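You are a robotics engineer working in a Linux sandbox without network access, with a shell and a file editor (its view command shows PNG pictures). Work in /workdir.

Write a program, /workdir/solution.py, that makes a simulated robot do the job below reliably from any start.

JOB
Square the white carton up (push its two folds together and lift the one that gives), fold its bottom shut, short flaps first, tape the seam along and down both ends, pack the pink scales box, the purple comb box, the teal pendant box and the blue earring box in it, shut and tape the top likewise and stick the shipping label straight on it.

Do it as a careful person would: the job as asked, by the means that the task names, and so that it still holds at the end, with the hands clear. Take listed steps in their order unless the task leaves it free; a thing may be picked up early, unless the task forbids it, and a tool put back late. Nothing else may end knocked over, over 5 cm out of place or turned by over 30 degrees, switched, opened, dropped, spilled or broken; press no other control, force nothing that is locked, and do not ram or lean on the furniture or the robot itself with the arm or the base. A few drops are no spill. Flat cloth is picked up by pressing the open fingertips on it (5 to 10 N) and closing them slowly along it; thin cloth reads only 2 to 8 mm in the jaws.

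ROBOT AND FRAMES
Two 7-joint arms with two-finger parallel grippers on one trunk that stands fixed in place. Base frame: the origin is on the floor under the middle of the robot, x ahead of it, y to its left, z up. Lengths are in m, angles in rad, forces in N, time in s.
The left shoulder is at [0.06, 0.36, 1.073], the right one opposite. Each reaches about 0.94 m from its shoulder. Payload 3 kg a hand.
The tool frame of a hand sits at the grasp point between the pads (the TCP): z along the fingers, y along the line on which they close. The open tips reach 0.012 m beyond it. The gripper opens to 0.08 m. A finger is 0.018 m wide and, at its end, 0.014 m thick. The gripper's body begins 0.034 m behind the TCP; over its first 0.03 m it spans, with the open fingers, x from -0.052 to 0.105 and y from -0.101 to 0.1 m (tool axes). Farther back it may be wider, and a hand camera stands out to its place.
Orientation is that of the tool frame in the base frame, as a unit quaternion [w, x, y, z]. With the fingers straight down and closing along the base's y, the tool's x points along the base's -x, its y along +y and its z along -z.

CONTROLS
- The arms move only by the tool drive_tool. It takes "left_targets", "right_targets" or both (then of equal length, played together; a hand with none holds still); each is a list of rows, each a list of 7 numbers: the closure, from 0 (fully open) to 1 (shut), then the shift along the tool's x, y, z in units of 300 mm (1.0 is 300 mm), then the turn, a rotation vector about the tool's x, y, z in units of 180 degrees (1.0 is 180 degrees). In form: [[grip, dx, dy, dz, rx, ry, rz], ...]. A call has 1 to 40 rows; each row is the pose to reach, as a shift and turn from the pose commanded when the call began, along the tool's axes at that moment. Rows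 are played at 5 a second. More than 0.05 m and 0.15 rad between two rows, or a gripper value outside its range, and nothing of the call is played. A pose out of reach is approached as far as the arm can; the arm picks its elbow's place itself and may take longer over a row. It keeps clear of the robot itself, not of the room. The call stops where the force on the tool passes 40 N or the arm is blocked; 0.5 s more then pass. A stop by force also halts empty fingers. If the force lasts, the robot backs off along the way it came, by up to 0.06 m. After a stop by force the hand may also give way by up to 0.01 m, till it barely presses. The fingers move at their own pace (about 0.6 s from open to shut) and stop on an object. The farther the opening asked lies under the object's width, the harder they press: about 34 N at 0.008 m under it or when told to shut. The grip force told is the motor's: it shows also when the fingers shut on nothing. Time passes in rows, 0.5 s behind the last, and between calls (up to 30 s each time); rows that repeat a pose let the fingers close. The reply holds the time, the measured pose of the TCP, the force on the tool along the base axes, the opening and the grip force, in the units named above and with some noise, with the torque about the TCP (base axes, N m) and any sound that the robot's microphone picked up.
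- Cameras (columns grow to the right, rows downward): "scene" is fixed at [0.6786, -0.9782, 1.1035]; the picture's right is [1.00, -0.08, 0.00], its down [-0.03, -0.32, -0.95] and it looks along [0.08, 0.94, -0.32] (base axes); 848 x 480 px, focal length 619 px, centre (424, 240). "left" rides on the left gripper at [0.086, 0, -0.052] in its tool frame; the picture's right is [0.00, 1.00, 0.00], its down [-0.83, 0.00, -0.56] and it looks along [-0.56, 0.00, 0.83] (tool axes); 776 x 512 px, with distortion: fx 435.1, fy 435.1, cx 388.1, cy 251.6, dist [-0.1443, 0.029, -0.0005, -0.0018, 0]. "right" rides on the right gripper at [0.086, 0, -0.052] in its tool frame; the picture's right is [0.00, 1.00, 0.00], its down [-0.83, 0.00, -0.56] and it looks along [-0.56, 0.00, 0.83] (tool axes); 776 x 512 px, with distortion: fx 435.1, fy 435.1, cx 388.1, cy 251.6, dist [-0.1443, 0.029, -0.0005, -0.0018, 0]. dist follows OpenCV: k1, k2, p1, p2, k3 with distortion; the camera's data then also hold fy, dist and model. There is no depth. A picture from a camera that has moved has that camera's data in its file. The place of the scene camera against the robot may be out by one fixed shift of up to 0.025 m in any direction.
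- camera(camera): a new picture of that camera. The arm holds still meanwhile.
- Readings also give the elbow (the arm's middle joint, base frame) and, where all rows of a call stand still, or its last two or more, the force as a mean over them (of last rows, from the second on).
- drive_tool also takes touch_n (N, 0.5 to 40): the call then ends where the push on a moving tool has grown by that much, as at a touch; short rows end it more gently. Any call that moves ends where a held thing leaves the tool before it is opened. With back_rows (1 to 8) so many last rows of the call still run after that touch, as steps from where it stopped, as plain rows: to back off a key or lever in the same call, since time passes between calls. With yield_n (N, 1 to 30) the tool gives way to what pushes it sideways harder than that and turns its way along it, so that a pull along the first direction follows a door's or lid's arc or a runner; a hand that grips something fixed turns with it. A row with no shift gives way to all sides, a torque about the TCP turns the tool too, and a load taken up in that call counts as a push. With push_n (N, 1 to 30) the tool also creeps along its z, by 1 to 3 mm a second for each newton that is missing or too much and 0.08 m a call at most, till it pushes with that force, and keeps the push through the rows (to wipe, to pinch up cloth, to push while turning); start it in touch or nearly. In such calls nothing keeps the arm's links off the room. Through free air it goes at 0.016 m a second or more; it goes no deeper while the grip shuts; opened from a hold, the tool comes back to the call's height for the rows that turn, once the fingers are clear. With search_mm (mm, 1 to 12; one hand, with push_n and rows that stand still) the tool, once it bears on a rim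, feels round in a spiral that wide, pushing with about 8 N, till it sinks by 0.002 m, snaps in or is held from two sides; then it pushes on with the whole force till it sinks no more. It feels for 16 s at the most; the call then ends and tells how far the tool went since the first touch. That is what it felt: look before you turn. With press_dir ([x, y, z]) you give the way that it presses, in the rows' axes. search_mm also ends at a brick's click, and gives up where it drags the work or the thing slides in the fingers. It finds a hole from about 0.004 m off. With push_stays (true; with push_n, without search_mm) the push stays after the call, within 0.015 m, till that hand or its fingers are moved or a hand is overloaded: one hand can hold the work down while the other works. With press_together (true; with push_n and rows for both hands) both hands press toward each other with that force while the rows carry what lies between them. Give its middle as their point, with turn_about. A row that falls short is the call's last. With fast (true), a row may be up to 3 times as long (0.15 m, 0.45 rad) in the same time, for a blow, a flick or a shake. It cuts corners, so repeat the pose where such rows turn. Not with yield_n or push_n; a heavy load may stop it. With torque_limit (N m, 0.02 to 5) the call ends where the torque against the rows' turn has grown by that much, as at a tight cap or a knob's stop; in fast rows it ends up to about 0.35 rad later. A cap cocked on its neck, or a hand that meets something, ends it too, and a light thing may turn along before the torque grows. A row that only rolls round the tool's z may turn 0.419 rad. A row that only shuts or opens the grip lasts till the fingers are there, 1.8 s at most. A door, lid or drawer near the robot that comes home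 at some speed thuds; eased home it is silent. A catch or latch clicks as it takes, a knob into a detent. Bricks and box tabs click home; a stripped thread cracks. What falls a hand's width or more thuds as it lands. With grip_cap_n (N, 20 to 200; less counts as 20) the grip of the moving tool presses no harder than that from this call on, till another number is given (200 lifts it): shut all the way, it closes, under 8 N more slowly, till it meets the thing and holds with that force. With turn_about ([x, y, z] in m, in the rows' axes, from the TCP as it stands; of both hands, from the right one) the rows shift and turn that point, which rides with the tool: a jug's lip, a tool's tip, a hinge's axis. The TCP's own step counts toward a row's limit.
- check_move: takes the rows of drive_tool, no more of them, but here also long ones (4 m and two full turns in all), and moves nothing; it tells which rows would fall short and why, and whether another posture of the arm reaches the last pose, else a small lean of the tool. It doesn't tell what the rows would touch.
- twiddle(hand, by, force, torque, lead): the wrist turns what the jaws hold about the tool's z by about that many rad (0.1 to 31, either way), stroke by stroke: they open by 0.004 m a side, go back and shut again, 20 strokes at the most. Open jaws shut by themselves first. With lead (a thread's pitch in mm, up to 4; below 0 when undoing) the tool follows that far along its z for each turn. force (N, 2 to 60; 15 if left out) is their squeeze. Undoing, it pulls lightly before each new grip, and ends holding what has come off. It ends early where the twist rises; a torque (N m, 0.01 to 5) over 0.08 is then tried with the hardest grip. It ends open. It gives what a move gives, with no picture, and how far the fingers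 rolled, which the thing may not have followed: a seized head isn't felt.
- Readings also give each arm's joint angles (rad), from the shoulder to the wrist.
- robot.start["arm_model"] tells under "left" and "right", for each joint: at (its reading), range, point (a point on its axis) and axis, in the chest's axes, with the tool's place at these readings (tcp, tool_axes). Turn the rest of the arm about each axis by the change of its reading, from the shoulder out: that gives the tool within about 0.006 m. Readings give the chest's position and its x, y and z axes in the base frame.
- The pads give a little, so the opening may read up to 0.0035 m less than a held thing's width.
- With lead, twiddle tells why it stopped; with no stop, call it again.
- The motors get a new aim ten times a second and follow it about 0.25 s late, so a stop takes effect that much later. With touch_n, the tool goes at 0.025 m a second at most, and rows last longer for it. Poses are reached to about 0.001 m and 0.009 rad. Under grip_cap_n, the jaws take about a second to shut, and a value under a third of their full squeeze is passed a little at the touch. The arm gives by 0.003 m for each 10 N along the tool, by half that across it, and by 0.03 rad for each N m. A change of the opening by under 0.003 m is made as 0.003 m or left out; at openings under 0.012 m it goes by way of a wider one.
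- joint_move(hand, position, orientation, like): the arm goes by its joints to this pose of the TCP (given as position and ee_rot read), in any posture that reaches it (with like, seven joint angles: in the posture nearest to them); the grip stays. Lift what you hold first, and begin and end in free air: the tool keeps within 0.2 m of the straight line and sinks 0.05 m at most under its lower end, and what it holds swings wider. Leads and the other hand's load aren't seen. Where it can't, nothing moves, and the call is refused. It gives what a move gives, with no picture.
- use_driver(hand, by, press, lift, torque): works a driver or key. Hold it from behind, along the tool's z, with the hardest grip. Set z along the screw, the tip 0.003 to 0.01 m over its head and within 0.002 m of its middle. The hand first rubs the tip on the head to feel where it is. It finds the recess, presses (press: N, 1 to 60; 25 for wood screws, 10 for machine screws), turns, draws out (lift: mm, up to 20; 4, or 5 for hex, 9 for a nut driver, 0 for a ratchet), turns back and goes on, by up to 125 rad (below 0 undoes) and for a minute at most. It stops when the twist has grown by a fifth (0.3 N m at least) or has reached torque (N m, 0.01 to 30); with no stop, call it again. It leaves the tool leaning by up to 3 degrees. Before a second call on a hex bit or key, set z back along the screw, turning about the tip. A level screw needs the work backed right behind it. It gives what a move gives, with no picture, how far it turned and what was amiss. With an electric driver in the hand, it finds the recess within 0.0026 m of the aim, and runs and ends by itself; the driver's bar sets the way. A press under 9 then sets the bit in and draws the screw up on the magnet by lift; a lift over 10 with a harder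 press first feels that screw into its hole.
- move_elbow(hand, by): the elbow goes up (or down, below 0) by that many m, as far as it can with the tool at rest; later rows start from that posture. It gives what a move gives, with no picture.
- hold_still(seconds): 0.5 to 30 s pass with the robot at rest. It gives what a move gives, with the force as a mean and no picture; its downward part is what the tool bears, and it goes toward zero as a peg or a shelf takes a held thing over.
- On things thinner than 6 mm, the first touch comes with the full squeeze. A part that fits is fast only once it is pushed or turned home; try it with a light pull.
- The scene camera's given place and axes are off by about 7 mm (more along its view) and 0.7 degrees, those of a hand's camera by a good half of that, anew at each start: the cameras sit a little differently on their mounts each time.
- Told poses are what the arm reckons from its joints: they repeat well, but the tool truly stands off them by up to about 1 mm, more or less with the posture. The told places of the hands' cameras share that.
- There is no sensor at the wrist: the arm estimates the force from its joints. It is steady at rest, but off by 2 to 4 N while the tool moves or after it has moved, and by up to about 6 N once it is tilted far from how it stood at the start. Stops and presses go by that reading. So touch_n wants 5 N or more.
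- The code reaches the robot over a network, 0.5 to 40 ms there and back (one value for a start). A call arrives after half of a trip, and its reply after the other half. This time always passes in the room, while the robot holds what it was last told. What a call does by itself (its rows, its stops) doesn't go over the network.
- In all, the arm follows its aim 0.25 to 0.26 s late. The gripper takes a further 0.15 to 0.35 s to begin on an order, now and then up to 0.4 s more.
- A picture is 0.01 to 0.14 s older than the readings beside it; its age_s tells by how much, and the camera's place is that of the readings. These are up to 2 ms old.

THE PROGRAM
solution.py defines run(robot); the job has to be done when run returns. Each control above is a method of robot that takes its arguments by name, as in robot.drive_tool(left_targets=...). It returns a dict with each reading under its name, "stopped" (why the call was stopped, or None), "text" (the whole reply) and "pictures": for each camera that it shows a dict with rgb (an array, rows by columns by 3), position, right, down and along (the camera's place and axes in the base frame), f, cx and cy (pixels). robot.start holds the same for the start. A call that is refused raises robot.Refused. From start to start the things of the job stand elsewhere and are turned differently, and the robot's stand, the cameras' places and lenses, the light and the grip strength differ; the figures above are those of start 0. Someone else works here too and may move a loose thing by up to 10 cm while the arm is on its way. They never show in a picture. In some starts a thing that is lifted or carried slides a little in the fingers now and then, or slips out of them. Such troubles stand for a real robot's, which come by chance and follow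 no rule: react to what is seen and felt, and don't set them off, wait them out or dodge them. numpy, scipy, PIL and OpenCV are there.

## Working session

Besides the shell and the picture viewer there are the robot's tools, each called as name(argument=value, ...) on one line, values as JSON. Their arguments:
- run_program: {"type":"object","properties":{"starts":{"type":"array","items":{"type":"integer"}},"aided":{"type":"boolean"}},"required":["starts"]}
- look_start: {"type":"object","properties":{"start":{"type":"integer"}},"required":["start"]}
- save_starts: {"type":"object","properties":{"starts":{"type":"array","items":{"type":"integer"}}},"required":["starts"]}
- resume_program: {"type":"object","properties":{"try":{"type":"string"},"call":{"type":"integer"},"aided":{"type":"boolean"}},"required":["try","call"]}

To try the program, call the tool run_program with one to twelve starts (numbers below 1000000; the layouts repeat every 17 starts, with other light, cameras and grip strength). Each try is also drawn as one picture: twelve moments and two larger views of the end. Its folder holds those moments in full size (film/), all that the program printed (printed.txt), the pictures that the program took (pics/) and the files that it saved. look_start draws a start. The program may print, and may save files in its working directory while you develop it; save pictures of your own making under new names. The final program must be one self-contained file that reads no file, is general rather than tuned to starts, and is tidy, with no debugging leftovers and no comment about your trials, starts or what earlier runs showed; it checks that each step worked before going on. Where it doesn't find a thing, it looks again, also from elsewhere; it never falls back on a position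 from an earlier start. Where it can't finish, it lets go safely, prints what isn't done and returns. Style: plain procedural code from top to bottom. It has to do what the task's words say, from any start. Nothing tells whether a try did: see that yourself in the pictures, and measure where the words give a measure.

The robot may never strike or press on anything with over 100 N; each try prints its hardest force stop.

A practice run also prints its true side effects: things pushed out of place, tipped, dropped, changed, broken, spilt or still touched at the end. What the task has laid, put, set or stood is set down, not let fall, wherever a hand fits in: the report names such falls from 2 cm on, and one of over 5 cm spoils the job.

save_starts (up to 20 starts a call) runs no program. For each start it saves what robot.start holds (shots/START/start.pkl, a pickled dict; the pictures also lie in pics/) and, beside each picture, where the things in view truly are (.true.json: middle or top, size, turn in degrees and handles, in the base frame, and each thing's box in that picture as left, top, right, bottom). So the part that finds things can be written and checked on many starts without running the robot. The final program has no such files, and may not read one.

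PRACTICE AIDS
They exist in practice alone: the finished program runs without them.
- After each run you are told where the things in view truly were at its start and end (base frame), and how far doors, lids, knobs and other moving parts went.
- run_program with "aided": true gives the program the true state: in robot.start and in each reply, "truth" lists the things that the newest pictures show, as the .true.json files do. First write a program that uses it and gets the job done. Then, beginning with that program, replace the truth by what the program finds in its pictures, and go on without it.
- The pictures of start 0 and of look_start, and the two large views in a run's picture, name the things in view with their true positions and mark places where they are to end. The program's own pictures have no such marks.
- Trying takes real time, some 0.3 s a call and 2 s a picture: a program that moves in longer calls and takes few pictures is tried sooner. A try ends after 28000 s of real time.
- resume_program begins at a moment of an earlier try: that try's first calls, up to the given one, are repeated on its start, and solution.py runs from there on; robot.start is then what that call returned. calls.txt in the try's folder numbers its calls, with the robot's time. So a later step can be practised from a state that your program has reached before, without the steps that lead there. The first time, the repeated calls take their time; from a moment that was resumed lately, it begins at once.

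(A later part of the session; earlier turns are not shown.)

run_program(starts=[1,2,3,6,8,11,13,16], aided=true)

```text
start 1: the program ran to its end; ended at 995 s after 505 calls; force stops 0; side effects: none; picture: runs/075_start1/film.png
truly, at the start (base frame, m): white carton middle [0.72, -0.195, 0.742], turned -86.0 degrees; pink scales box middle [0.758, 0.228, 0.756], turned -58.0 degrees; white carton inside top [0.676, -0.198, 0.828], turned -86.0 degrees; purple comb box middle [0.76, 0.058, 0.752], turned -134.0 degrees; teal pendant box middle [0.657, 0.129, 0.754], turned 80.0 degrees; blue earring box middle [0.901, 0.206, 0.755], turned -23.0 degrees; shipping label middle [0.899, 0.033, 0.815], turned -85.0 degrees; white carton front bottom flap middle [0.627, -0.201, 0.742], turned to 0.0 degrees (shut 90.0, open 0.0); white carton left bottom flap middle [0.628, -0.166, 0.749], turned to 0.0 degrees (shut 90.0, open 0.0); white carton back bottom flap middle [0.638, -0.371, 0.752], turned to 0.0 degrees (shut 90.0, open 0.0); white carton left wall middle [0.718, -0.16, 0.749], turned to 2.0 degrees (shut 90.0, open 0.0); white carton back wall middle [0.732, -0.364, 0.752], turned to 178.0 degrees (shut 90.0, open 0.0); white carton right bottom flap middle [0.645, -0.406, 0.745], turned to -0.0 degrees (shut 90.0, open 0.0); white carton right wall middle [0.734, -0.4, 0.745], turned to 2.0 degrees (shut 90.0, open 0.0); white carton left top flap middle [0.808, -0.154, 0.749], turned to 0.0 degrees (shut 90.0, open 0.0); white carton front top flap middle [0.814, -0.189, 0.742], turned to 0.0 degrees (shut 90.0, open 0.0)
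truly, at the end (base frame, m): white carton middle [0.643, -0.055, 0.798], turned -1.0 degrees; blue earring box middle [0.901, 0.206, 0.755], turned -23.0 degrees; shipping label middle [0.899, 0.033, 0.815], turned -85.0 degrees; label feeder middle [0.925, 0.036, 0.777], turned -85.0 degrees; white carton back top flap middle [0.646, -0.23, 0.886], turned to 0.9 degrees (shut 90.0, open 0.0); white carton right wall middle [0.766, -0.144, 0.795], turned to 87.9 degrees (shut 90.0, open 0.0); white carton front top flap middle [0.643, -0.058, 0.892], turned to 0.4 degrees (shut 90.0, open 0.0); white carton right top flap middle [0.766, -0.146, 0.885], turned to 0.0 degrees (shut 90.0, open 0.0); white carton back wall middle [0.646, -0.228, 0.792], turned to 92.1 degrees (shut 90.0, open 0.0); white carton left top flap middle [0.523, -0.142, 0.885], turned to 0.5 degrees (shut 90.0, open 0.0); white carton front bottom flap middle [0.642, -0.096, 0.745], turned to 88.4 degrees (shut 90.0, open 0.0); teal tape gun middle [0.836, -0.618, 0.769], turned -21.0 degrees; white carton left wall middle [0.523, -0.139, 0.795], turned to 87.9 degrees (shut 90.0, open 0.0)
truly, parts that move: white carton front bottom flap turns from 90 (shut) to 0 (open) degrees: 0 at the start, 0 to 90.1 on the way, 88.4 at the end; white carton left bottom flap turns from 90 (shut) to 0 (open) degrees: 0 at the start, 0 to 155.3 on the way, 89.7 at the end; white carton back bottom flap turns from 90 (shut) to 0 (open) degrees: 0 at the start, -0.1 to 88.9 on the way, 88.2 at the end; white carton left wall turns from 90 (shut) to 0 (open) degrees: 2 at the start, 2 to 134.8 on the way, 87.9 at the end; white carton back wall turns from 90 (shut) to 0 (open) degrees: 178 at the start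, 45.2 to 178 on the way, 92.1 at the end; white carton right bottom flap turns from 90 (shut) to 0 (open) degrees: -0 at the start, -0 to 157.4 on the way, 89.7 at the end; white carton right wall turns from 90 (shut) to 0 (open) degrees: 2 at the start, 2 to 134.8 on the way, 87.9 at the end; white carton left top flap turns from 90 (shut) to 0 (open) degrees: 0 at the start, 0 to 0.5 on the way, 0.5 at the end
Taping once more, because the gun's roller does not meet the flaps.
Taping once more, because the gun catches on the carton.
TROUBLE pack the boxes the blue box could not be grasped

start 2: the program ran to its end; ended at 1158 s after 537 calls; force stops 0; side effects: none; picture: runs/075_start2/film.png
truly, at the start (base frame, m): white carton middle [0.714, -0.199, 0.742], turned -104.0 degrees; pink scales box middle [0.788, 0.205, 0.756], turned 79.0 degrees; white carton inside top [0.671, -0.188, 0.828], turned -104.0 degrees; purple comb box middle [0.601, 0.095, 0.752], turned 98.0 degrees; teal pendant box middle [0.62, 0.264, 0.754], turned -76.0 degrees; blue earring box middle [0.693, 0.162, 0.755], turned 74.0 degrees; shipping label middle [0.824, 0.056, 0.815], turned -85.0 degrees; white carton back bottom flap middle [0.582, -0.341, 0.752], turned to 0.0 degrees (shut 90.0, open 0.0); white carton back wall middle [0.673, -0.364, 0.752], turned to 178.0 degrees (shut 90.0, open 0.0); white carton right bottom flap middle [0.577, -0.376, 0.745], turned to -0.0 degrees (shut 90.0, open 0.0); white carton front bottom flap middle [0.623, -0.176, 0.742], turned to 0.0 degrees (shut 90.0, open 0.0); white carton right wall middle [0.664, -0.398, 0.745], turned to 2.0 degrees (shut 90.0, open 0.0); white carton left bottom flap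 middle [0.635, -0.143, 0.749], turned to 0.0 degrees (shut 90.0, open 0.0); white carton left wall middle [0.722, -0.165, 0.749], turned to 2.0 degrees (shut 90.0, open 0.0); white carton back top flap middle [0.764, -0.387, 0.752], turned to 0.0 degrees (shut 90.0, open 0.0); white carton right top flap middle [0.751, -0.42, 0.745], turned to -0.0 degrees (shut 90.0, open 0.0)
truly, at the end (base frame, m): white carton middle [0.645, -0.052, 0.792], turned 1.0 degrees; shipping label middle [0.65, -0.095, 0.845], turned -90.0 degrees; white carton back top flap middle [0.64, -0.182, 0.843], turned to 89.7 degrees (shut 90.0, open 0.0); white carton back wall middle [0.641, -0.225, 0.792], turned to 88.0 degrees (shut 90.0, open 0.0); white carton front top flap middle [0.645, -0.095, 0.843], turned to 89.8 degrees (shut 90.0, open 0.0); teal tape gun middle [0.808, -0.522, 0.769], turned 7.0 degrees; white carton left top flap middle [0.564, -0.141, 0.839], turned to 90.7 degrees (shut 90.0, open 0.0); label feeder middle [0.849, 0.058, 0.777], turned -85.0 degrees; white carton right top flap middle [0.721, -0.136, 0.837], turned to 92.5 degrees (shut 90.0, open 0.0); white carton left wall middle [0.521, -0.14, 0.792], turned to 92.0 degrees (shut 90.0, open 0.0)
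truly, parts that move: white carton back bottom flap turns from 90 (shut) to 0 (open) degrees: 0 at the start, 0 to 90.1 on the way, 90 at the end; white carton back wall turns from 90 (shut) to 0 (open) degrees: 178 at the start, 45 to 178 on the way, 88 at the end; white carton right bottom flap turns from 90 (shut) to 0 (open) degrees: -0 at the start, -0 to 154 on the way, 89.7 at the end; white carton front bottom flap turns from 90 (shut) to 0 (open) degrees: 0 at the start, 0 to 90 on the way, 90 at the end; white carton right wall turns from 90 (shut) to 0 (open) degrees: 2 at the start, 2 to 135 on the way, 92 at the end; white carton left bottom flap turns from 90 (shut) to 0 (open) degrees: 0 at the start, 0 to 159 on the way, 89.7 at the end; white carton left wall turns from 90 (shut) to 0 (open) degrees: 2 at the start, 2 to 135 on the way, 92 at the end; white carton back top flap turns from 90 (shut) to 0 (open) degrees: 0 at the start, -0.2 to 89.8 on the way, 89.7 at the end

start 3: the program ran to its end; ended at 410 s after 202 calls; force stops 0; side effects: none; picture: runs/075_start3/film.png
truly, at the start (base frame, m): white carton middle [0.704, -0.068, 0.742], turned -77.0 degrees; pink scales box middle [0.656, 0.133, 0.756], turned 73.0 degrees; white carton inside top [0.66, -0.078, 0.828], turned -77.0 degrees; purple comb box middle [0.778, 0.173, 0.752], turned -70.0 degrees; teal pendant box middle [0.65, 0.256, 0.754], turned -80.0 degrees; blue earring box middle [0.846, 0.347, 0.755], turned -12.0 degrees; shipping label middle [0.893, 0.134, 0.815], turned -108.0 degrees; white carton front bottom flap middle [0.612, -0.089, 0.742], turned to 0.0 degrees (shut 90.0, open 0.0); white carton left bottom flap middle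 [0.608, -0.054, 0.749], turned to 0.0 degrees (shut 90.0, open 0.0); white carton back bottom flap middle [0.65, -0.254, 0.752], turned to 0.0 degrees (shut 90.0, open 0.0); white carton left wall middle [0.696, -0.034, 0.749], turned to 2.0 degrees (shut 90.0, open 0.0); white carton back wall middle [0.742, -0.233, 0.752], turned to 178.0 degrees (shut 90.0, open 0.0); white carton right bottom flap middle [0.662, -0.288, 0.745], turned to -0.0 degrees (shut 90.0, open 0.0); white carton right wall middle [0.75, -0.268, 0.745], turned to 2.0 degrees (shut 90.0, open 0.0); white carton left top flap middle [0.783, -0.013, 0.749], turned to 0.0 degrees (shut 90.0, open 0.0); white carton front top flap middle [0.795, -0.047, 0.742], turned to 0.0 degrees (shut 90.0, open 0.0)
truly, at the end (base frame, m): white carton middle [0.245, -0.576, 0.066], turned -110.0 degrees; pink scales box middle [0.678, 0.154, 0.756], turned 44.0 degrees; purple comb box middle [0.778, 0.173, 0.752], turned -70.0 degrees; teal pendant box middle [0.65, 0.256, 0.754], turned -80.0 degrees; blue earring box middle [0.846, 0.347, 0.755], turned -12.0 degrees; shipping label middle [0.893, 0.134, 0.815], turned -108.0 degrees; teal tape gun middle [0.872, -0.454, 0.769], turned 9.0 degrees; label feeder middle [0.918, 0.125, 0.777], turned -108.0 degrees
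truly, parts that move: white carton front bottom flap turns from 90 (shut) to 0 (open) degrees: 0 at the start, 0 to 90.3 on the way, 90.3 at the end; white carton left bottom flap turns from 90 (shut) to 0 (open) degrees: 0 at the start, 0 to 155.7 on the way, 90.7 at the end; white carton back bottom flap turns from 90 (shut) to 0 (open) degrees: 0 at the start, -0.4 to 90.3 on the way, 90.3 at the end; white carton left wall turns from 90 (shut) to 0 (open) degrees: 2 at the start, 2 to 134.7 on the way, 90.1 at the end; white carton back wall turns from 90 (shut) to 0 (open) degrees: 178 at the start, 45.3 to 178 on the way, 89.9 at the end; white carton right bottom flap turns from 90 (shut) to 0 (open) degrees: -0 at the start, -0 to 157.9 on the way, 92 at the end; white carton right wall turns from 90 (shut) to 0 (open) degrees: 2 at the start, 2 to 134.7 on the way, 90.1 at the end; white carton left top flap turns from 90 (shut) to 0 (open) degrees: 0 at the start, 0 to 0.1 on the way, 0.1 at the end
Taping once more, because the gun's roller does not meet the flaps.
TROUBLE tape the bottom the carton does not have the shape it should

start 6: the program ran to its end; ended at 1328 s after 620 calls; force stops 0; side effects: none; picture: runs/075_start6/film.png
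truly, at the start (base frame, m): white carton middle [0.716, -0.161, 0.742], turned -72.0 degrees; pink scales box middle [0.587, 0.134, 0.756], turned -123.0 degrees; white carton inside top [0.673, -0.175, 0.828], turned -72.0 degrees; purple comb box middle [0.715, 0.101, 0.752], turned -136.0 degrees; teal pendant box middle [0.576, 0.246, 0.754], turned 39.0 degrees; blue earring box middle [0.77, 0.283, 0.755], turned 155.0 degrees; shipping label middle [0.85, 0.099, 0.815], turned -79.0 degrees; white carton front bottom flap middle [0.626, -0.191, 0.742], turned to 0.0 degrees (shut 90.0, open 0.0); white carton left bottom flap middle [0.619, -0.156, 0.749], turned to 0.0 degrees (shut 90.0, open 0.0); white carton back bottom flap middle [0.68, -0.352, 0.752], turned to 0.0 degrees (shut 90.0, open 0.0); white carton right bottom flap middle [0.695, -0.384, 0.745], turned to -0.0 degrees (shut 90.0, open 0.0); white carton left wall middle [0.704, -0.128, 0.749], turned to 2.0 degrees (shut 90.0, open 0.0); white carton back wall middle [0.769, -0.322, 0.752], turned to 178.0 degrees (shut 90.0, open 0.0); white carton right wall middle [0.78, -0.356, 0.745], turned to 2.0 degrees (shut 90.0, open 0.0); label feeder middle [0.876, 0.104, 0.777], turned -79.0 degrees; white carton left top flap middle [0.79, -0.099, 0.749], turned to 0.0 degrees (shut 90.0, open 0.0)
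truly, at the end (base frame, m): white carton middle [0.639, -0.051, 0.793], turned 1.0 degrees; shipping label middle [0.646, -0.094, 0.846], turned -89.0 degrees; teal tape gun middle [0.751, -0.552, 0.769], turned 16.0 degrees; white carton back top flap middle [0.636, -0.182, 0.843], turned to 89.8 degrees (shut 90.0, open 0.0); white carton back wall middle [0.637, -0.225, 0.792], turned to 88.2 degrees (shut 90.0, open 0.0); white carton front top flap middle [0.64, -0.095, 0.844], turned to 90.1 degrees (shut 90.0, open 0.0); white carton left top flap middle [0.56, -0.141, 0.839], turned to 91.0 degrees (shut 90.0, open 0.0); label feeder middle [0.876, 0.104, 0.777], turned -79.0 degrees; white carton right top flap middle [0.717, -0.135, 0.836], turned to 94.5 degrees (shut 90.0, open 0.0); white carton left wall middle [0.516, -0.14, 0.793], turned to 91.8 degrees (shut 90.0, open 0.0)
truly, parts that move: white carton front bottom flap turns from 90 (shut) to 0 (open) degrees: 0 at the start, -0.5 to 89.8 on the way, 89.8 at the end; white carton left bottom flap turns from 90 (shut) to 0 (open) degrees: 0 at the start, 0 to 160.1 on the way, 89.7 at the end; white carton back bottom flap turns from 90 (shut) to 0 (open) degrees: 0 at the start, -0.5 to 89.8 on the way, 89.8 at the end; white carton right bottom flap turns from 90 (shut) to 0 (open) degrees: -0 at the start, -0 to 151.7 on the way, 89.7 at the end; white carton left wall turns from 90 (shut) to 0 (open) degrees: 2 at the start, 2 to 134.8 on the way, 91.8 at the end; white carton back wall turns from 90 (shut) to 0 (open) degrees: 178 at the start, 45.2 to 178 on the way, 88.2 at the end; white carton right wall turns from 90 (shut) to 0 (open) degrees: 2 at the start, 2 to 134.8 on the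 way, 91.8 at the end; white carton left top flap turns from 90 (shut) to 0 (open) degrees: 0 at the start, 0 to 156.6 on the way, 91 at the end
Taping once more, because the gun catches on the carton.

start 8: the program ran to its end; ended at 1100 s after 569 calls; force stops 0; side effects: none; picture: runs/075_start8/film.png
truly, at the start (base frame, m): white carton middle [0.718, -0.184, 0.742], turned -95.0 degrees; pink scales box middle [0.653, 0.148, 0.756], turned -100.0 degrees; white carton inside top [0.673, -0.18, 0.828], turned -95.0 degrees; purple comb box middle [0.625, 0.032, 0.752], turned 15.0 degrees; teal pendant box middle [0.729, 0.29, 0.754], turned 44.0 degrees; blue earring box middle [0.768, 0.16, 0.755], turned -94.0 degrees; shipping label middle [0.75, 0.044, 0.815], turned -97.0 degrees; label feeder middle [0.775, 0.041, 0.777], turned -97.0 degrees; white carton left bottom flap middle [0.631, -0.141, 0.749], turned to 0.0 degrees (shut 90.0, open 0.0); white carton front bottom flap middle [0.624, -0.175, 0.742], turned to 0.0 degrees (shut 90.0, open 0.0); white carton back bottom flap middle [0.609, -0.345, 0.752], turned to 0.0 degrees (shut 90.0, open 0.0); white carton right bottom flap middle [0.61, -0.38, 0.745], turned to -0.0 degrees (shut 90.0, open 0.0); white carton left wall middle [0.721, -0.149, 0.749], turned to 2.0 degrees (shut 90.0, open 0.0); white carton back wall middle [0.703, -0.353, 0.752], turned to 178.0 degrees (shut 90.0, open 0.0); white carton right wall middle [0.7, -0.388, 0.745], turned to 2.0 degrees (shut 90.0, open 0.0)
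truly, at the end (base frame, m): white carton middle [0.649, -0.051, 0.876], turned -180.0 degrees; pink scales box middle [0.653, 0.148, 0.756], turned -100.0 degrees; purple comb box middle [0.625, 0.032, 0.752], turned 15.0 degrees; teal pendant box middle [0.729, 0.29, 0.754], turned 44.0 degrees; blue earring box middle [0.768, 0.16, 0.755], turned -94.0 degrees; shipping label middle [0.75, 0.044, 0.815], turned -97.0 degrees; white carton back wall middle [0.643, -0.225, 0.876], turned to 92.1 degrees (shut 90.0, open 0.0); white carton back bottom flap middle [0.643, -0.191, 0.954], turned to 51.7 degrees (shut 90.0, open 0.0); white carton back top flap middle [0.643, -0.224, 0.783], turned to 0.8 degrees (shut 90.0, open 0.0); teal tape gun middle [0.783, -0.583, 0.769], turned 20.0 degrees; white carton right bottom flap middle [0.567, -0.14, 0.924], turned to 89.0 degrees (shut 90.0, open 0.0); white carton right wall middle [0.524, -0.138, 0.876], turned to 87.9 degrees (shut 90.0, open 0.0); white carton left wall middle [0.768, -0.138, 0.876], turned to 87.9 degrees (shut 90.0, open 0.0); white carton front bottom flap middle [0.649, -0.085, 0.954], turned to 52.4 degrees (shut 90.0, open 0.0); white carton right top flap middle [0.524, -0.138, 0.787], turned to 0.1 degrees (shut 90.0, open 0.0); white carton left top flap middle [0.768, -0.138, 0.787], turned to 0.1 degrees (shut 90.0, open 0.0)
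truly, parts that move: white carton left bottom flap turns from 90 (shut) to 0 (open) degrees: 0 at the start, 0 to 159.6 on the way, 92.7 at the end; white carton front bottom flap turns from 90 (shut) to 0 (open) degrees: 0 at the start, -1.5 to 88.5 on the way, 52.4 at the end; white carton back bottom flap turns from 90 (shut) to 0 (open) degrees: 0 at the start, -1.4 to 90 on the way, 51.7 at the end; white carton right bottom flap turns from 90 (shut) to 0 (open) degrees: -0 at the start, -0 to 153 on the way, 89 at the end; white carton left wall turns from 90 (shut) to 0 (open) degrees: 2 at the start, 2 to 135 on the way, 87.9 at the end; white carton back wall turns from 90 (shut) to 0 (open) degrees: 178 at the start, 45 to 178 on the way, 92.1 at the end; white carton right wall turns from 90 (shut) to 0 (open) degrees: 2 at the start, 2 to 135 on the way, 87.9 at the end; white carton right top flap turns from 90 (shut) to 0 (open) degrees: -0 at the start, -0 to 0.1 on the way, 0.1 at the end
Taping once more, because the tape does not take on the carton's end.
The tape gun is not back yet, because a held thing slipped out of the fingers.
Taping once more, because the tape does not take on the carton's end.
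Taping once more, because the tape does not take on the carton's end.
Taping once more, because the tape does not take on the carton's end.
Taping once more, because the tape does not take on the carton's end.
Taping once more, because the tape does not take on the carton's end.
Taping once more, because the tape does not take on the carton's end.
TROUBLE tape the bottom the seam could not be taped

start 11: the program ran to its end; ended at 957 s after 469 calls; force stops 0; side effects: none; picture: runs/075_start11/film.png
truly, at the start (base frame, m): white carton middle [0.712, -0.223, 0.742], turned -78.0 degrees; pink scales box middle [0.608, 0.025, 0.756], turned 180.0 degrees; white carton inside top [0.668, -0.232, 0.828], turned -78.0 degrees; purple comb box middle [0.762, 0.019, 0.752], turned 102.0 degrees; teal pendant box middle [0.609, 0.192, 0.754], turned 171.0 degrees; blue earring box middle [0.723, 0.165, 0.755], turned 167.0 degrees; shipping label middle [0.875, 0.052, 0.815], turned -106.0 degrees; white carton front bottom flap middle [0.62, -0.242, 0.742], turned to 0.0 degrees (shut 90.0, open 0.0); white carton left bottom flap middle [0.616, -0.207, 0.749], turned to 0.0 degrees (shut 90.0, open 0.0); white carton back bottom flap middle [0.654, -0.408, 0.752], turned to 0.0 degrees (shut 90.0, open 0.0); white carton right bottom flap middle [0.665, -0.442, 0.745], turned to -0.0 degrees (shut 90.0, open 0.0); label feeder middle [0.901, 0.045, 0.777], turned -106.0 degrees; white carton left wall middle [0.704, -0.189, 0.749], turned to 2.0 degrees (shut 90.0, open 0.0); white carton back wall middle [0.746, -0.389, 0.752], turned to 178.0 degrees (shut 90.0, open 0.0)
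truly, at the end (base frame, m): white carton middle [0.649, -0.051, 0.792], turned 0.0 degrees; shipping label middle [0.875, 0.052, 0.815], turned -106.0 degrees; teal tape gun middle [0.755, -0.624, 0.769], turned -11.0 degrees; white carton front top flap middle [0.649, -0.094, 0.843], turned to 90.3 degrees (shut 90.0, open 0.0); white carton left top flap middle [0.568, -0.14, 0.838], turned to 91.7 degrees (shut 90.0, open 0.0); white carton back wall middle [0.645, -0.225, 0.792], turned to 88.2 degrees (shut 90.0, open 0.0)
truly, parts that move: white carton front bottom flap turns from 90 (shut) to 0 (open) degrees: 0 at the start, 0 to 90.3 on the way, 90 at the end; white carton left bottom flap turns from 90 (shut) to 0 (open) degrees: 0 at the start, 0 to 161.6 on the way, 89.9 at the end; white carton back bottom flap turns from 90 (shut) to 0 (open) degrees: 0 at the start, 0 to 90.3 on the way, 90 at the end; white carton right bottom flap turns from 90 (shut) to 0 (open) degrees: -0 at the start, -0 to 153.7 on the way, 89.9 at the end; white carton left wall turns from 90 (shut) to 0 (open) degrees: 2 at the start, 2 to 134.2 on the way, 91.8 at the end; white carton back wall turns from 90 (shut) to 0 (open) degrees: 178 at the start, 45.8 to 178 on the way, 88.2 at the end; white carton right wall turns from 90 (shut) to 0 (open) degrees: 2 at the start, 2 to 134.2 on the way, 91.8 at the end; white carton left top flap turns from 90 (shut) to 0 (open) degrees: 0 at the start, 0 to 157.8 on the way, 91.7 at the end
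TROUBLE tape the top the robot refused a move: it found no way there; nothing moved

start 13: the program ran to its end; ended at 85 s after 43 calls; force stops 1, the hardest at 41 N; side effects: parcel is still touched; parcel right is still touched; parcel left is still touched; picture: runs/075_start13/film.png
truly, at the start (base frame, m): white carton middle [0.725, -0.165, 0.742], turned -90.0 degrees; pink scales box middle [0.59, 0.014, 0.756], turned 118.0 degrees; white carton inside top [0.68, -0.165, 0.828], turned -90.0 degrees; purple comb box middle [0.746, 0.038, 0.752], turned 99.0 degrees; teal pendant box middle [0.628, 0.268, 0.754], turned -136.0 degrees; blue earring box middle [0.609, 0.157, 0.755], turned -46.0 degrees; shipping label middle [0.83, 0.07, 0.815], turned -90.0 degrees; white carton back bottom flap middle [0.631, -0.335, 0.752], turned to 0.0 degrees (shut 90.0, open 0.0); white carton back wall middle [0.725, -0.335, 0.752], turned to 178.0 degrees (shut 90.0, open 0.0); white carton right bottom flap middle [0.635, -0.37, 0.745], turned to -0.0 degrees (shut 90.0, open 0.0); white carton front bottom flap middle [0.631, -0.165, 0.742], turned to 0.0 degrees (shut 90.0, open 0.0); white carton right wall middle [0.725, -0.371, 0.745], turned to 2.0 degrees (shut 90.0, open 0.0); white carton left bottom flap middle [0.635, -0.13, 0.749], turned to 0.0 degrees (shut 90.0, open 0.0); label feeder middle [0.856, 0.07, 0.777], turned -90.0 degrees; white carton left wall middle [0.725, -0.13, 0.749], turned to 2.0 degrees (shut 90.0, open 0.0); white carton back top flap middle [0.819, -0.335, 0.752], turned to 0.0 degrees (shut 90.0, open 0.0)
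truly, at the end (base frame, m): white carton middle [0.644, -0.133, 0.788], turned -89.0 degrees; pink scales box middle [0.61, 0.072, 0.756], turned 147.0 degrees; white carton inside top [0.577, -0.126, 0.858], turned -89.0 degrees; purple comb box middle [0.746, 0.038, 0.752], turned 99.0 degrees; teal pendant box middle [0.628, 0.268, 0.754], turned -136.0 degrees; blue earring box middle [0.609, 0.157, 0.755], turned -46.0 degrees; shipping label middle [0.83, 0.07, 0.815], turned -90.0 degrees; white carton right wall middle [0.647, -0.336, 0.82], turned to 4.2 degrees (shut 90.0, open 0.0); white carton left wall middle [0.64, -0.097, 0.793], turned to 4.2 degrees (shut 90.0, open 0.0); white carton left top flap middle [0.726, -0.091, 0.819], turned to 0.0 degrees (shut 90.0, open 0.0); white carton back wall middle [0.644, -0.299, 0.826], turned to 175.8 degrees (shut 90.0, open 0.0); white carton right bottom flap middle [0.561, -0.341, 0.795], turned to -0.0 degrees (shut 90.0, open 0.0); white carton left bottom flap middle [0.554, -0.102, 0.768], turned to -0.4 degrees (shut 90.0, open 0.0); white carton back top flap middle [0.734, -0.294, 0.852], turned to 0.0 degrees (shut 90.0, open 0.0); white carton back bottom flap middle [0.554, -0.305, 0.799], turned to 0.0 degrees (shut 90.0, open 0.0); white carton front bottom flap middle [0.554, -0.139, 0.763], turned to 0.9 degrees (shut 90.0, open 0.0)
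truly, parts that move: white carton back bottom flap turns from 90 (shut) to 0 (open) degrees: 0 at the start, 0 to 0 on the way, 0 at the end; white carton back wall turns from 90 (shut) to 0 (open) degrees: 178 at the start, 175.8 to 178 on the way, 175.8 at the end; white carton right bottom flap turns from 90 (shut) to 0 (open) degrees: -0 at the start, -0 to -0 on the way, -0 at the end; white carton front bottom flap turns from 90 (shut) to 0 (open) degrees: 0 at the start, 0 to 0.9 on the way, 0.9 at the end; white carton right wall turns from 90 (shut) to 0 (open) degrees: 2 at the start, 2 to 4.2 on the way, 4.2 at the end; white carton left bottom flap turns from 90 (shut) to 0 (open) degrees: 0 at the start, -0.4 to 0 on the way, -0.4 at the end; white carton left wall turns from 90 (shut) to 0 (open) degrees: 2 at the start, 2 to 4.2 on the way, 4.2 at the end; white carton back top flap turns from 90 (shut) to 0 (open) degrees: 0 at the start, 0 to 0 on the way, 0 at the end
TROUBLE square the carton up the arm stopped: stopped in row 35 (left hand): the force on the tool passed its limit at 41 N (the readings are from after the stop); the commanded pose is now the measured one

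start 16: the program ran to its end; ended at 630 s after 301 calls; force stops 0; side effects: none; picture: runs/075_start16/film.png
truly, at the start (base frame, m): white carton middle [0.707, -0.13, 0.742], turned -75.0 degrees; pink scales box middle [0.647, 0.139, 0.756], turned -4.0 degrees; white carton inside top [0.664, -0.142, 0.828], turned -75.0 degrees; purple comb box middle [0.774, 0.142, 0.752], turned 174.0 degrees; teal pendant box middle [0.651, 0.248, 0.754], turned 67.0 degrees; blue earring box middle [0.745, 0.227, 0.755], turned -98.0 degrees; shipping label middle [0.907, 0.106, 0.815], turned -121.0 degrees; white carton back bottom flap middle [0.662, -0.319, 0.752], turned to 0.0 degrees (shut 90.0, open 0.0); white carton front bottom flap middle [0.617, -0.155, 0.742], turned to 0.0 degrees (shut 90.0, open 0.0); white carton right bottom flap middle [0.675, -0.352, 0.745], turned to -0.0 degrees (shut 90.0, open 0.0); white carton left bottom flap middle [0.611, -0.12, 0.749], turned to 0.0 degrees (shut 90.0, open 0.0); white carton back wall middle [0.752, -0.294, 0.752], turned to 178.0 degrees (shut 90.0, open 0.0); white carton right wall middle [0.762, -0.328, 0.745], turned to 2.0 degrees (shut 90.0, open 0.0); white carton left wall middle [0.698, -0.096, 0.749], turned to 2.0 degrees (shut 90.0, open 0.0); white carton back top flap middle [0.843, -0.269, 0.752], turned to 0.0 degrees (shut 90.0, open 0.0); white carton front top flap middle [0.797, -0.105, 0.742], turned to 0.0 degrees (shut 90.0, open 0.0)
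truly, at the end (base frame, m): white carton middle [0.216, -0.393, 0.175], turned -33.0 degrees; pink scales box middle [0.647, 0.139, 0.756], turned -4.0 degrees; white carton inside top [0.24, -0.355, 0.089], turned -33.0 degrees; purple comb box middle [0.774, 0.142, 0.752], turned 174.0 degrees; teal pendant box middle [0.651, 0.248, 0.754], turned 67.0 degrees; blue earring box middle [0.745, 0.227, 0.755], turned -98.0 degrees; shipping label middle [0.907, 0.106, 0.815], turned -121.0 degrees; teal tape gun middle [0.805, -0.482, 0.769], turned 5.0 degrees; label feeder middle [0.929, 0.093, 0.777], turned -121.0 degrees
truly, parts that move: white carton back bottom flap turns from 90 (shut) to 0 (open) degrees: 0 at the start, 0 to 90.1 on the way, 88.9 at the end; white carton front bottom flap turns from 90 (shut) to 0 (open) degrees: 0 at the start, -0.2 to 89.2 on the way, 89.1 at the end; white carton right bottom flap turns from 90 (shut) to 0 (open) degrees: -0 at the start, -0 to 154.8 on the way, 90 at the end; white carton left bottom flap turns from 90 (shut) to 0 (open) degrees: 0 at the start, 0 to 162 on the way, 94 at the end; white carton back wall turns from 90 (shut) to 0 (open) degrees: 178 at the start, 45.1 to 178 on the way, 88.5 at the end; white carton right wall turns from 90 (shut) to 0 (open) degrees: 2 at the start, 2 to 134.9 on the way, 91.5 at the end; white carton left wall turns from 90 (shut) to 0 (open) degrees: 2 at the start, 2 to 134.9 on the way, 91.5 at the end; white carton back top flap turns from 90 (shut) to 0 (open) degrees: 0 at the start, 0 to 1.6 on the way, 1.6 at the end
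Taping once more, because the gun catches on the carton.
Taping once more, because the gun's roller does not meet the flaps.
TROUBLE tape the bottom the carton does not have the shape it should
```

```bash
cd /workdir; awk '/STEP 3/{p=1} p' runs/075_start3/log.txt | grep -v "pic v" | sed 's/; gun/\n        gun/' | cut -c1-170 | awk '/bring_gun/{p=1} p' | head -130
```

```text
133 t281 tape_seam/bring_gun:1000 r[808, -479, 792] F[-2, -1, -4] T-0.04 w22.1 e-37,118
     = C[.646 -.051 .876] y-180.0 t90 Bb=88 fb=88 lw=91 rb=92
        gun[.853 -.455 .787] y9.0 t7
134 t290 tape_seam/bring_gun:1001 r[723, -430, 957] F[0, 0, -5] T0.03 w22.1 e-42,125
     = C[.646 -.051 .876] y-180.0 t90 Bb=88 fb=89 lw=91 rb=92
        gun[.741 -.439 .905] y-87.0 t72
135 t292 tape_seam/bring_gun:1001 r[723, -435, 963] F[0, 0, -3] T-0.07 w22.1 e-47,121
     = C[.646 -.051 .877] y-180.0 t90 Bb=88 fb=89 lw=91 rb=92
        gun[.741 -.424 .911] y89.0 t95
136 t295 tape_seam/bring_gun:1002 r[813, -142, 982] F[0, -1, -3] T0.13 w22.1 e-35,119
     = C[.646 -.051 .876] y-180.0 t90 Bb=89 fb=89 lw=91 rb=92
        gun[.835 -.132 .932] y51.0 t95
     = C[.646 -.051 .876] y-180.0 t90 Bb=89 fb=89 lb=91 lw=91 rb=92
   handle [-2.  0. -9.] 0.206 plate 20 [-50.  18.  17.]
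138 t297 lay_tape/roll:1022 r[818, -150, 1070] F[0, 0, -4] T-0.06 w22.1 e-35,122
     = gun[.838 -.143 1.019] y18.0 t91
139 t298 lay_tape/settle:177 r[817, -150, 1070] F[-1, 0, -4] T-0.09 w22.1 e-35,123
     = gun[.837 -.143 1.018] y-3.0 t90
140 t300 roll_on_end/roll:1022 r[811, -149, 1070] F[2, 0, -4] T-0.07 w22.1 e-35,123
     = gun[.831 -.142 1.018] y-3.0 t90
141 t301 roll_on_end/roll:1022 r[810, -149, 1070] F[2, 0, -4] T-0.06 w22.1 e-35,124
     = C[.646 -.051 .877] y-180.0 t90 Bb=89 fb=89 lb=91 lw=91 rb=92
        gun[.829 -.142 1.019] y-3.0 t90
142 t302 roll_on_end/roll:1022 r[807, -149, 1070] F[3, -1, -3] T-0.34 w22.1 e-35,124
     = C[.645 -.051 .877] y-180.0 t90 Bb=89 fb=89 lb=91 lw=91 rb=92
        gun[.828 -.142 1.019] y-1.0 t90
143 t303 roll_on_end/roll:1022 r[806, -149, 1071] F[5, -1, -3] T-0.65 w22.1 e-35,124
     = gun[.826 -.142 1.019] y-2.0 t90
144 t304 roll_on_end/roll:1022 r[806, -150, 1070] F[5, 1, -4] T-0.78 w22.1 e-35,124
     = gun[.827 -.143 1.019] y-1.0 t90
145 t305 roll_on_end/roll:1022 r[806, -150, 1070] F[5, 0, -4] T-0.80 w22.4 e-35,124
     = gun[.826 -.143 1.019] y0.0 t90
146 t306 roll_on_end/roll:1022 r[806, -149, 1070] F[4, -1, -2] T-0.90 w22.9 e-35,124
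     = gun[.827 -.142 1.018] y-2.0 t90
147 t307 roll_on_end/roll:1022 r[806, -149, 1071] F[4, -1, -3] T-0.85 w23.4 e-35,124
     = gun[.826 -.142 1.019] y0.0 t90
148 t308 roll_on_end/roll:1022 r[806, -149, 1071] F[5, 0, -4] T-0.88 w23.9 e-35,123
     = gun[.826 -.142 1.018] y1.0 t90
149 t310 roll_on_end/roll:1022 r[806, -149, 1071] F[4, -1, -4] T-0.89 w24.2 e-35,123
     = gun[.826 -.142 1.018] y3.0 t90
150 t311 roll_on_end/roll:1022 r[806, -149, 1071] F[5, 0, -5] T-0.88 w25.0 e-35,123
     = gun[.826 -.142 1.018] y1.0 t90
151 t312 roll_on_end/roll:1022 r[806, -149, 1071] F[4, 0, -4] T-0.92 w25.5 e-35,123
     = gun[.826 -.142 1.017] y-3.0 t90
152 t313 roll_on_end/roll:1022 r[806, -149, 1071] F[5, 0, -4] T-1.06 w26.3 e-35,123
     = gun[.826 -.142 1.017] y-5.0 t90
153 t314 roll_on_end/roll:1022 r[806, -149, 1070] F[5, -1, -3] T-1.00 w26.8 e-35,123
     = gun[.826 -.143 1.016] y-4.0 t90
154 t315 roll_on_end/roll:1022 r[806, -150, 1070] F[6, -1, -3] T-1.00 w27.3 e-35,123
     = gun[.826 -.143 1.016] y-2.0 t90
155 t316 roll_on_end/roll:1022 r[807, -149, 1071] F[6, -1, -2] T-0.97 w27.8 e-35,123
     = C[.645 -.052 .877] y-180.0 t90 Bb=89 fb=89 lb=91 lw=91 rb=92
        gun[.827 -.143 1.016] y-5.0 t90
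156 t318 roll_on_end/roll:1022 r[807, -149, 1071] F[5, 1, -3] T-1.09 w28.3 e-35,122
     = gun[.827 -.142 1.016] y-4.0 t90
157 t319 roll_on_end/roll:1022 r[806, -149, 1072] F[7, -1, -3] T-1.06 w29.1 e-35,122
     = gun[.827 -.142 1.016] y-6.0 t90
158 t320 roll_on_end/roll:1022 r[807, -149, 1071] F[7, -1, -3] T-1.07 w29.9 e-35,122
     = gun[.827 -.142 1.015] y-8.0 t90
159 t321 roll_on_end/roll:1022 r[807, -149, 1072] F[6, -2, -2] T-1.17 w30.4 e-35,122
160 t323 roll_on_end/roll:1022 r[807, -150, 1083] F[6, 1, -4] T-1.08 w30.7 e-35,123 heard: rip
     = C[.644 -.052 .877] y-180.0 t90 Bb=89 fb=89 lb=91 lw=91 rb=92
        gun[.827 -.143 1.027] y-14.0 t89
161 t324 roll_on_end/roll:1022 r[806, -150, 1096] F[6, -1, -6] T-1.05 w30.9 e-35,123 heard: rip
     = gun[.826 -.143 1.039] y-16.0 t89
162 t326 roll_on_end/roll:1022 r[807, -150, 1107] F[6, -1, -6] T-1.12 w31.2 e-36,123
     = C[.643 -.052 .878] y-180.0 t90 Bb=89 fb=89 lb=91 lw=91 rb=92
        gun[.826 -.143 1.051] y-19.0 t89
163 t328 roll_on_end/roll:1022 r[806, -149, 1120] F[4, 1, -4] T-0.98 w31.2 e-35,123 heard: rip
     = C[.641 -.052 .878] y-180.0 t90 Bb=89 fb=89 lb=91 lw=91 rb=92
        gun[.825 -.143 1.063] y-33.0 t89
164 t334 lay_tape/roll:1022 r[746, -148, 1149] F[3, 0, -1] T-0.14 w22.1 e-35,132
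     = C[.643 -.051 .878] y-180.0 t90 Bb=90 fb=90 lb=91 lw=91 rb=92
        gun[.779 -.144 1.093] y-5.0 t89
165 t336 press_top/roll:1022 r[746, -148, 1147] F[2, 0, 0] T-0.25 w22.1 e-35,132
     = C[.643 -.051 .877] y-180.0 t90 Bb=90 fb=90 lb=91 lw=91 rb=92
        gun[.78 -.144 1.091] y-5.0 t89
166 t337 press_top/roll:1022 r[746, -148, 1144] F[1, 0, 0] T-0.38 w22.1 e-35,132 heard: rip
     = C[.642 -.051 .876] y-180.0 t90 Bb=90 fb=90 lb=91 lw=91 rb=92
        gun[.78 -.144 1.089] y-5.0 t89
167 t338 press_top/roll:1022 r[746, -148, 1143] F[2, 0, 2] T-0.66 w22.1 e-35,132
     = gun[.78 -.144 1.087] y-5.0 t89
168 t339 press_top/roll:1022 r[746, -148, 1140] F[3, 0, 1] T-0.70 w22.1 e-35,132
     = C[.642 -.051 .877] y-180.0 t90 Bb=90 fb=90 lb=91 lw=91 rb=92
        gun[.781 -.144 1.085] y-5.0 t89
169 t340 press_top/roll:1022 r[746, -148, 1139] F[3, 0, 1] T-0.63 w22.1 e-35,132
     = C[.642 -.051 .876] y-180.0 t90 Bb=90 fb=90 lb=91 lw=91 rb=92
        gun[.781 -.144 1.084] y-5.0 t89
170 t341 press_top/roll:1022 r[746, -148, 1139] F[2, 0, 4] T-0.69 w22.1 e-35,132
171 t344 lay_tape/roll:1022 r[700, -148, 1137] F[5, 0, 0] T-0.89 w25.7 e-35,135
     = C[.641 -.051 .876] y-179.0 t90 Bb=90 fb=90 lb=91 lw=90 rb=92
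        gun[.745 -.143 1.087] y-3.0 t88
172 t347 tape_seam/lay_tape:1063 l[578, 19, 994] F[3, -2, 0] T0.34 w64.0 e17,134 heard: snap, thud
     = C[.241 -.575 .077] y-110.0 t98 
        gun[.733 -.144 1.075] y-5.0 t89
173 t348 lay_tape/grip:169 l[578, 19, 994] F[3, 0, 0] T0.26 w80.1 e17,134
     = C[.246 -.577 .065] y-110.0 t94 
174 t353 tape_seam/lay_tape:1065 l[645, -80, 954] F[4, 2, -1] T0.39 w80.1 e19,129
     = C[.245 -.576 .066] y-110.0 t95 
175 t356 tape_seam/lay_tape:1066 l[645, -80, 936] F[3, 1, 1] T0.27 w80.1 e19,128
176 t364 press_top/roll:1022 r[562, -147, 1118] F[1, -1, -2] T0.25 w22.1 e-36,139
     = gun[.616 -.143 1.073] y-3.0 t89
177 t365 press_top/roll:1022 r[562, -147, 1116] F[0, -1, -3] T0.25 w22.1 e-36,139
     = gun[.615 -.143 1.071] y-3.0 t89
178 t366 press_top/roll:1022 r[562, -146, 1115] F[1, -1, -3] T0.23 w22.1 e-36,139
     = gun[.615 -.143 1.069] y-3.0 t89
179 t367 press_top/roll:1022 r[563, -147, 1112] F[-1, -1, -2] T0.17 w22.1 e-36,139
     = gun[.616 -.143 1.067] y-3.0 t89
180 t368 press_top/roll:1022 r[562, -147, 1111] F[0, 0, -1] T0.26 w22.1 e-36,139
     = gun[.616 -.143 1.065] y-3.0 t89
181 t369 press_top/roll:1022 r[562, -146, 1109] F[0, 0, -2] T0.21 w22.1 e-36,139
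     = gun[.616 -.143 1.063] y-3.0 t89
PRINT Taping once more, because the gun's roller does not meet the flaps.
182 t370 return_gun/grip:169 r[562, -146, 1109] F[0, 0, -2] T0.21 w22.1 e-36,139
183 t373 return_gun/withdraw_gun:1010 r[723, -436, 964] F[1, -1, -2] T-0.04 w22.1 e-46,121
     = gun[.741 -.426 .897] y89.0 t93
184 t379 return_gun/withdraw_gun:1011 r[715, -438, 792] F[-2, 1, -2] T-0.08 w22.1 e-26,122
     = gun[.744 -.502 .779] y-80.0 t4
185 t385 return_gun/put_gun_back:968 r[808, -480, 796] F[-2, 1, -3] T-0.01 w21.8 e-37,118
     = gun[.872 -.453 .777] y9.0 t3
186 t386 return_gun/put_gun_back:969 r[808, -480, 790] F[-2, 0, -2] T-0.05 w21.8 e-37,118 TOUCH
     = gun[.873 -.453 .772] y9.0 t1
187 t388 put_gun_back/grip:169 r[808, -480, 790] F[-2, 0, 0] T0.01 w49.9 e-37,118
     = gun[.872 -.454 .769] y9.0 t0
188 t389 return_gun/put_gun_back:972 r[810, -480, 968] F[-2, 0, 1] T0.02 w49.9 e-37,125
189 t394 park/travel:192 l[579, 220, 1079] F[2, -1, 0] T0.27 w80.1 e35,139
190 t395 travel/settle:177 l[580, 220, 1080] F[0, 0, 0] T0.08 w80.1 e35,139
191 t396 locate_carton/tuck_elbow:183 l[580, 220, 1080] F[1, 0, 0] T0.09 w80.1 e35,139
192 t399 locate_carton/tuck_elbow:186 l[645, 139, 1080] F[2, 2, 0] T0.29 w80.1 e29,134 r[810, -479, 969] F[-2, 0, 0] T-0.15 w49.9 e-37,126
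193 t405 locate_carton/travel:192 l[646, 139, 930] F[2, 2, 0] T0.13 w80.1 e26,127 r[646, -421, 930] F[0, 0, 0] T-0.10 w49.9 e-46,125
```

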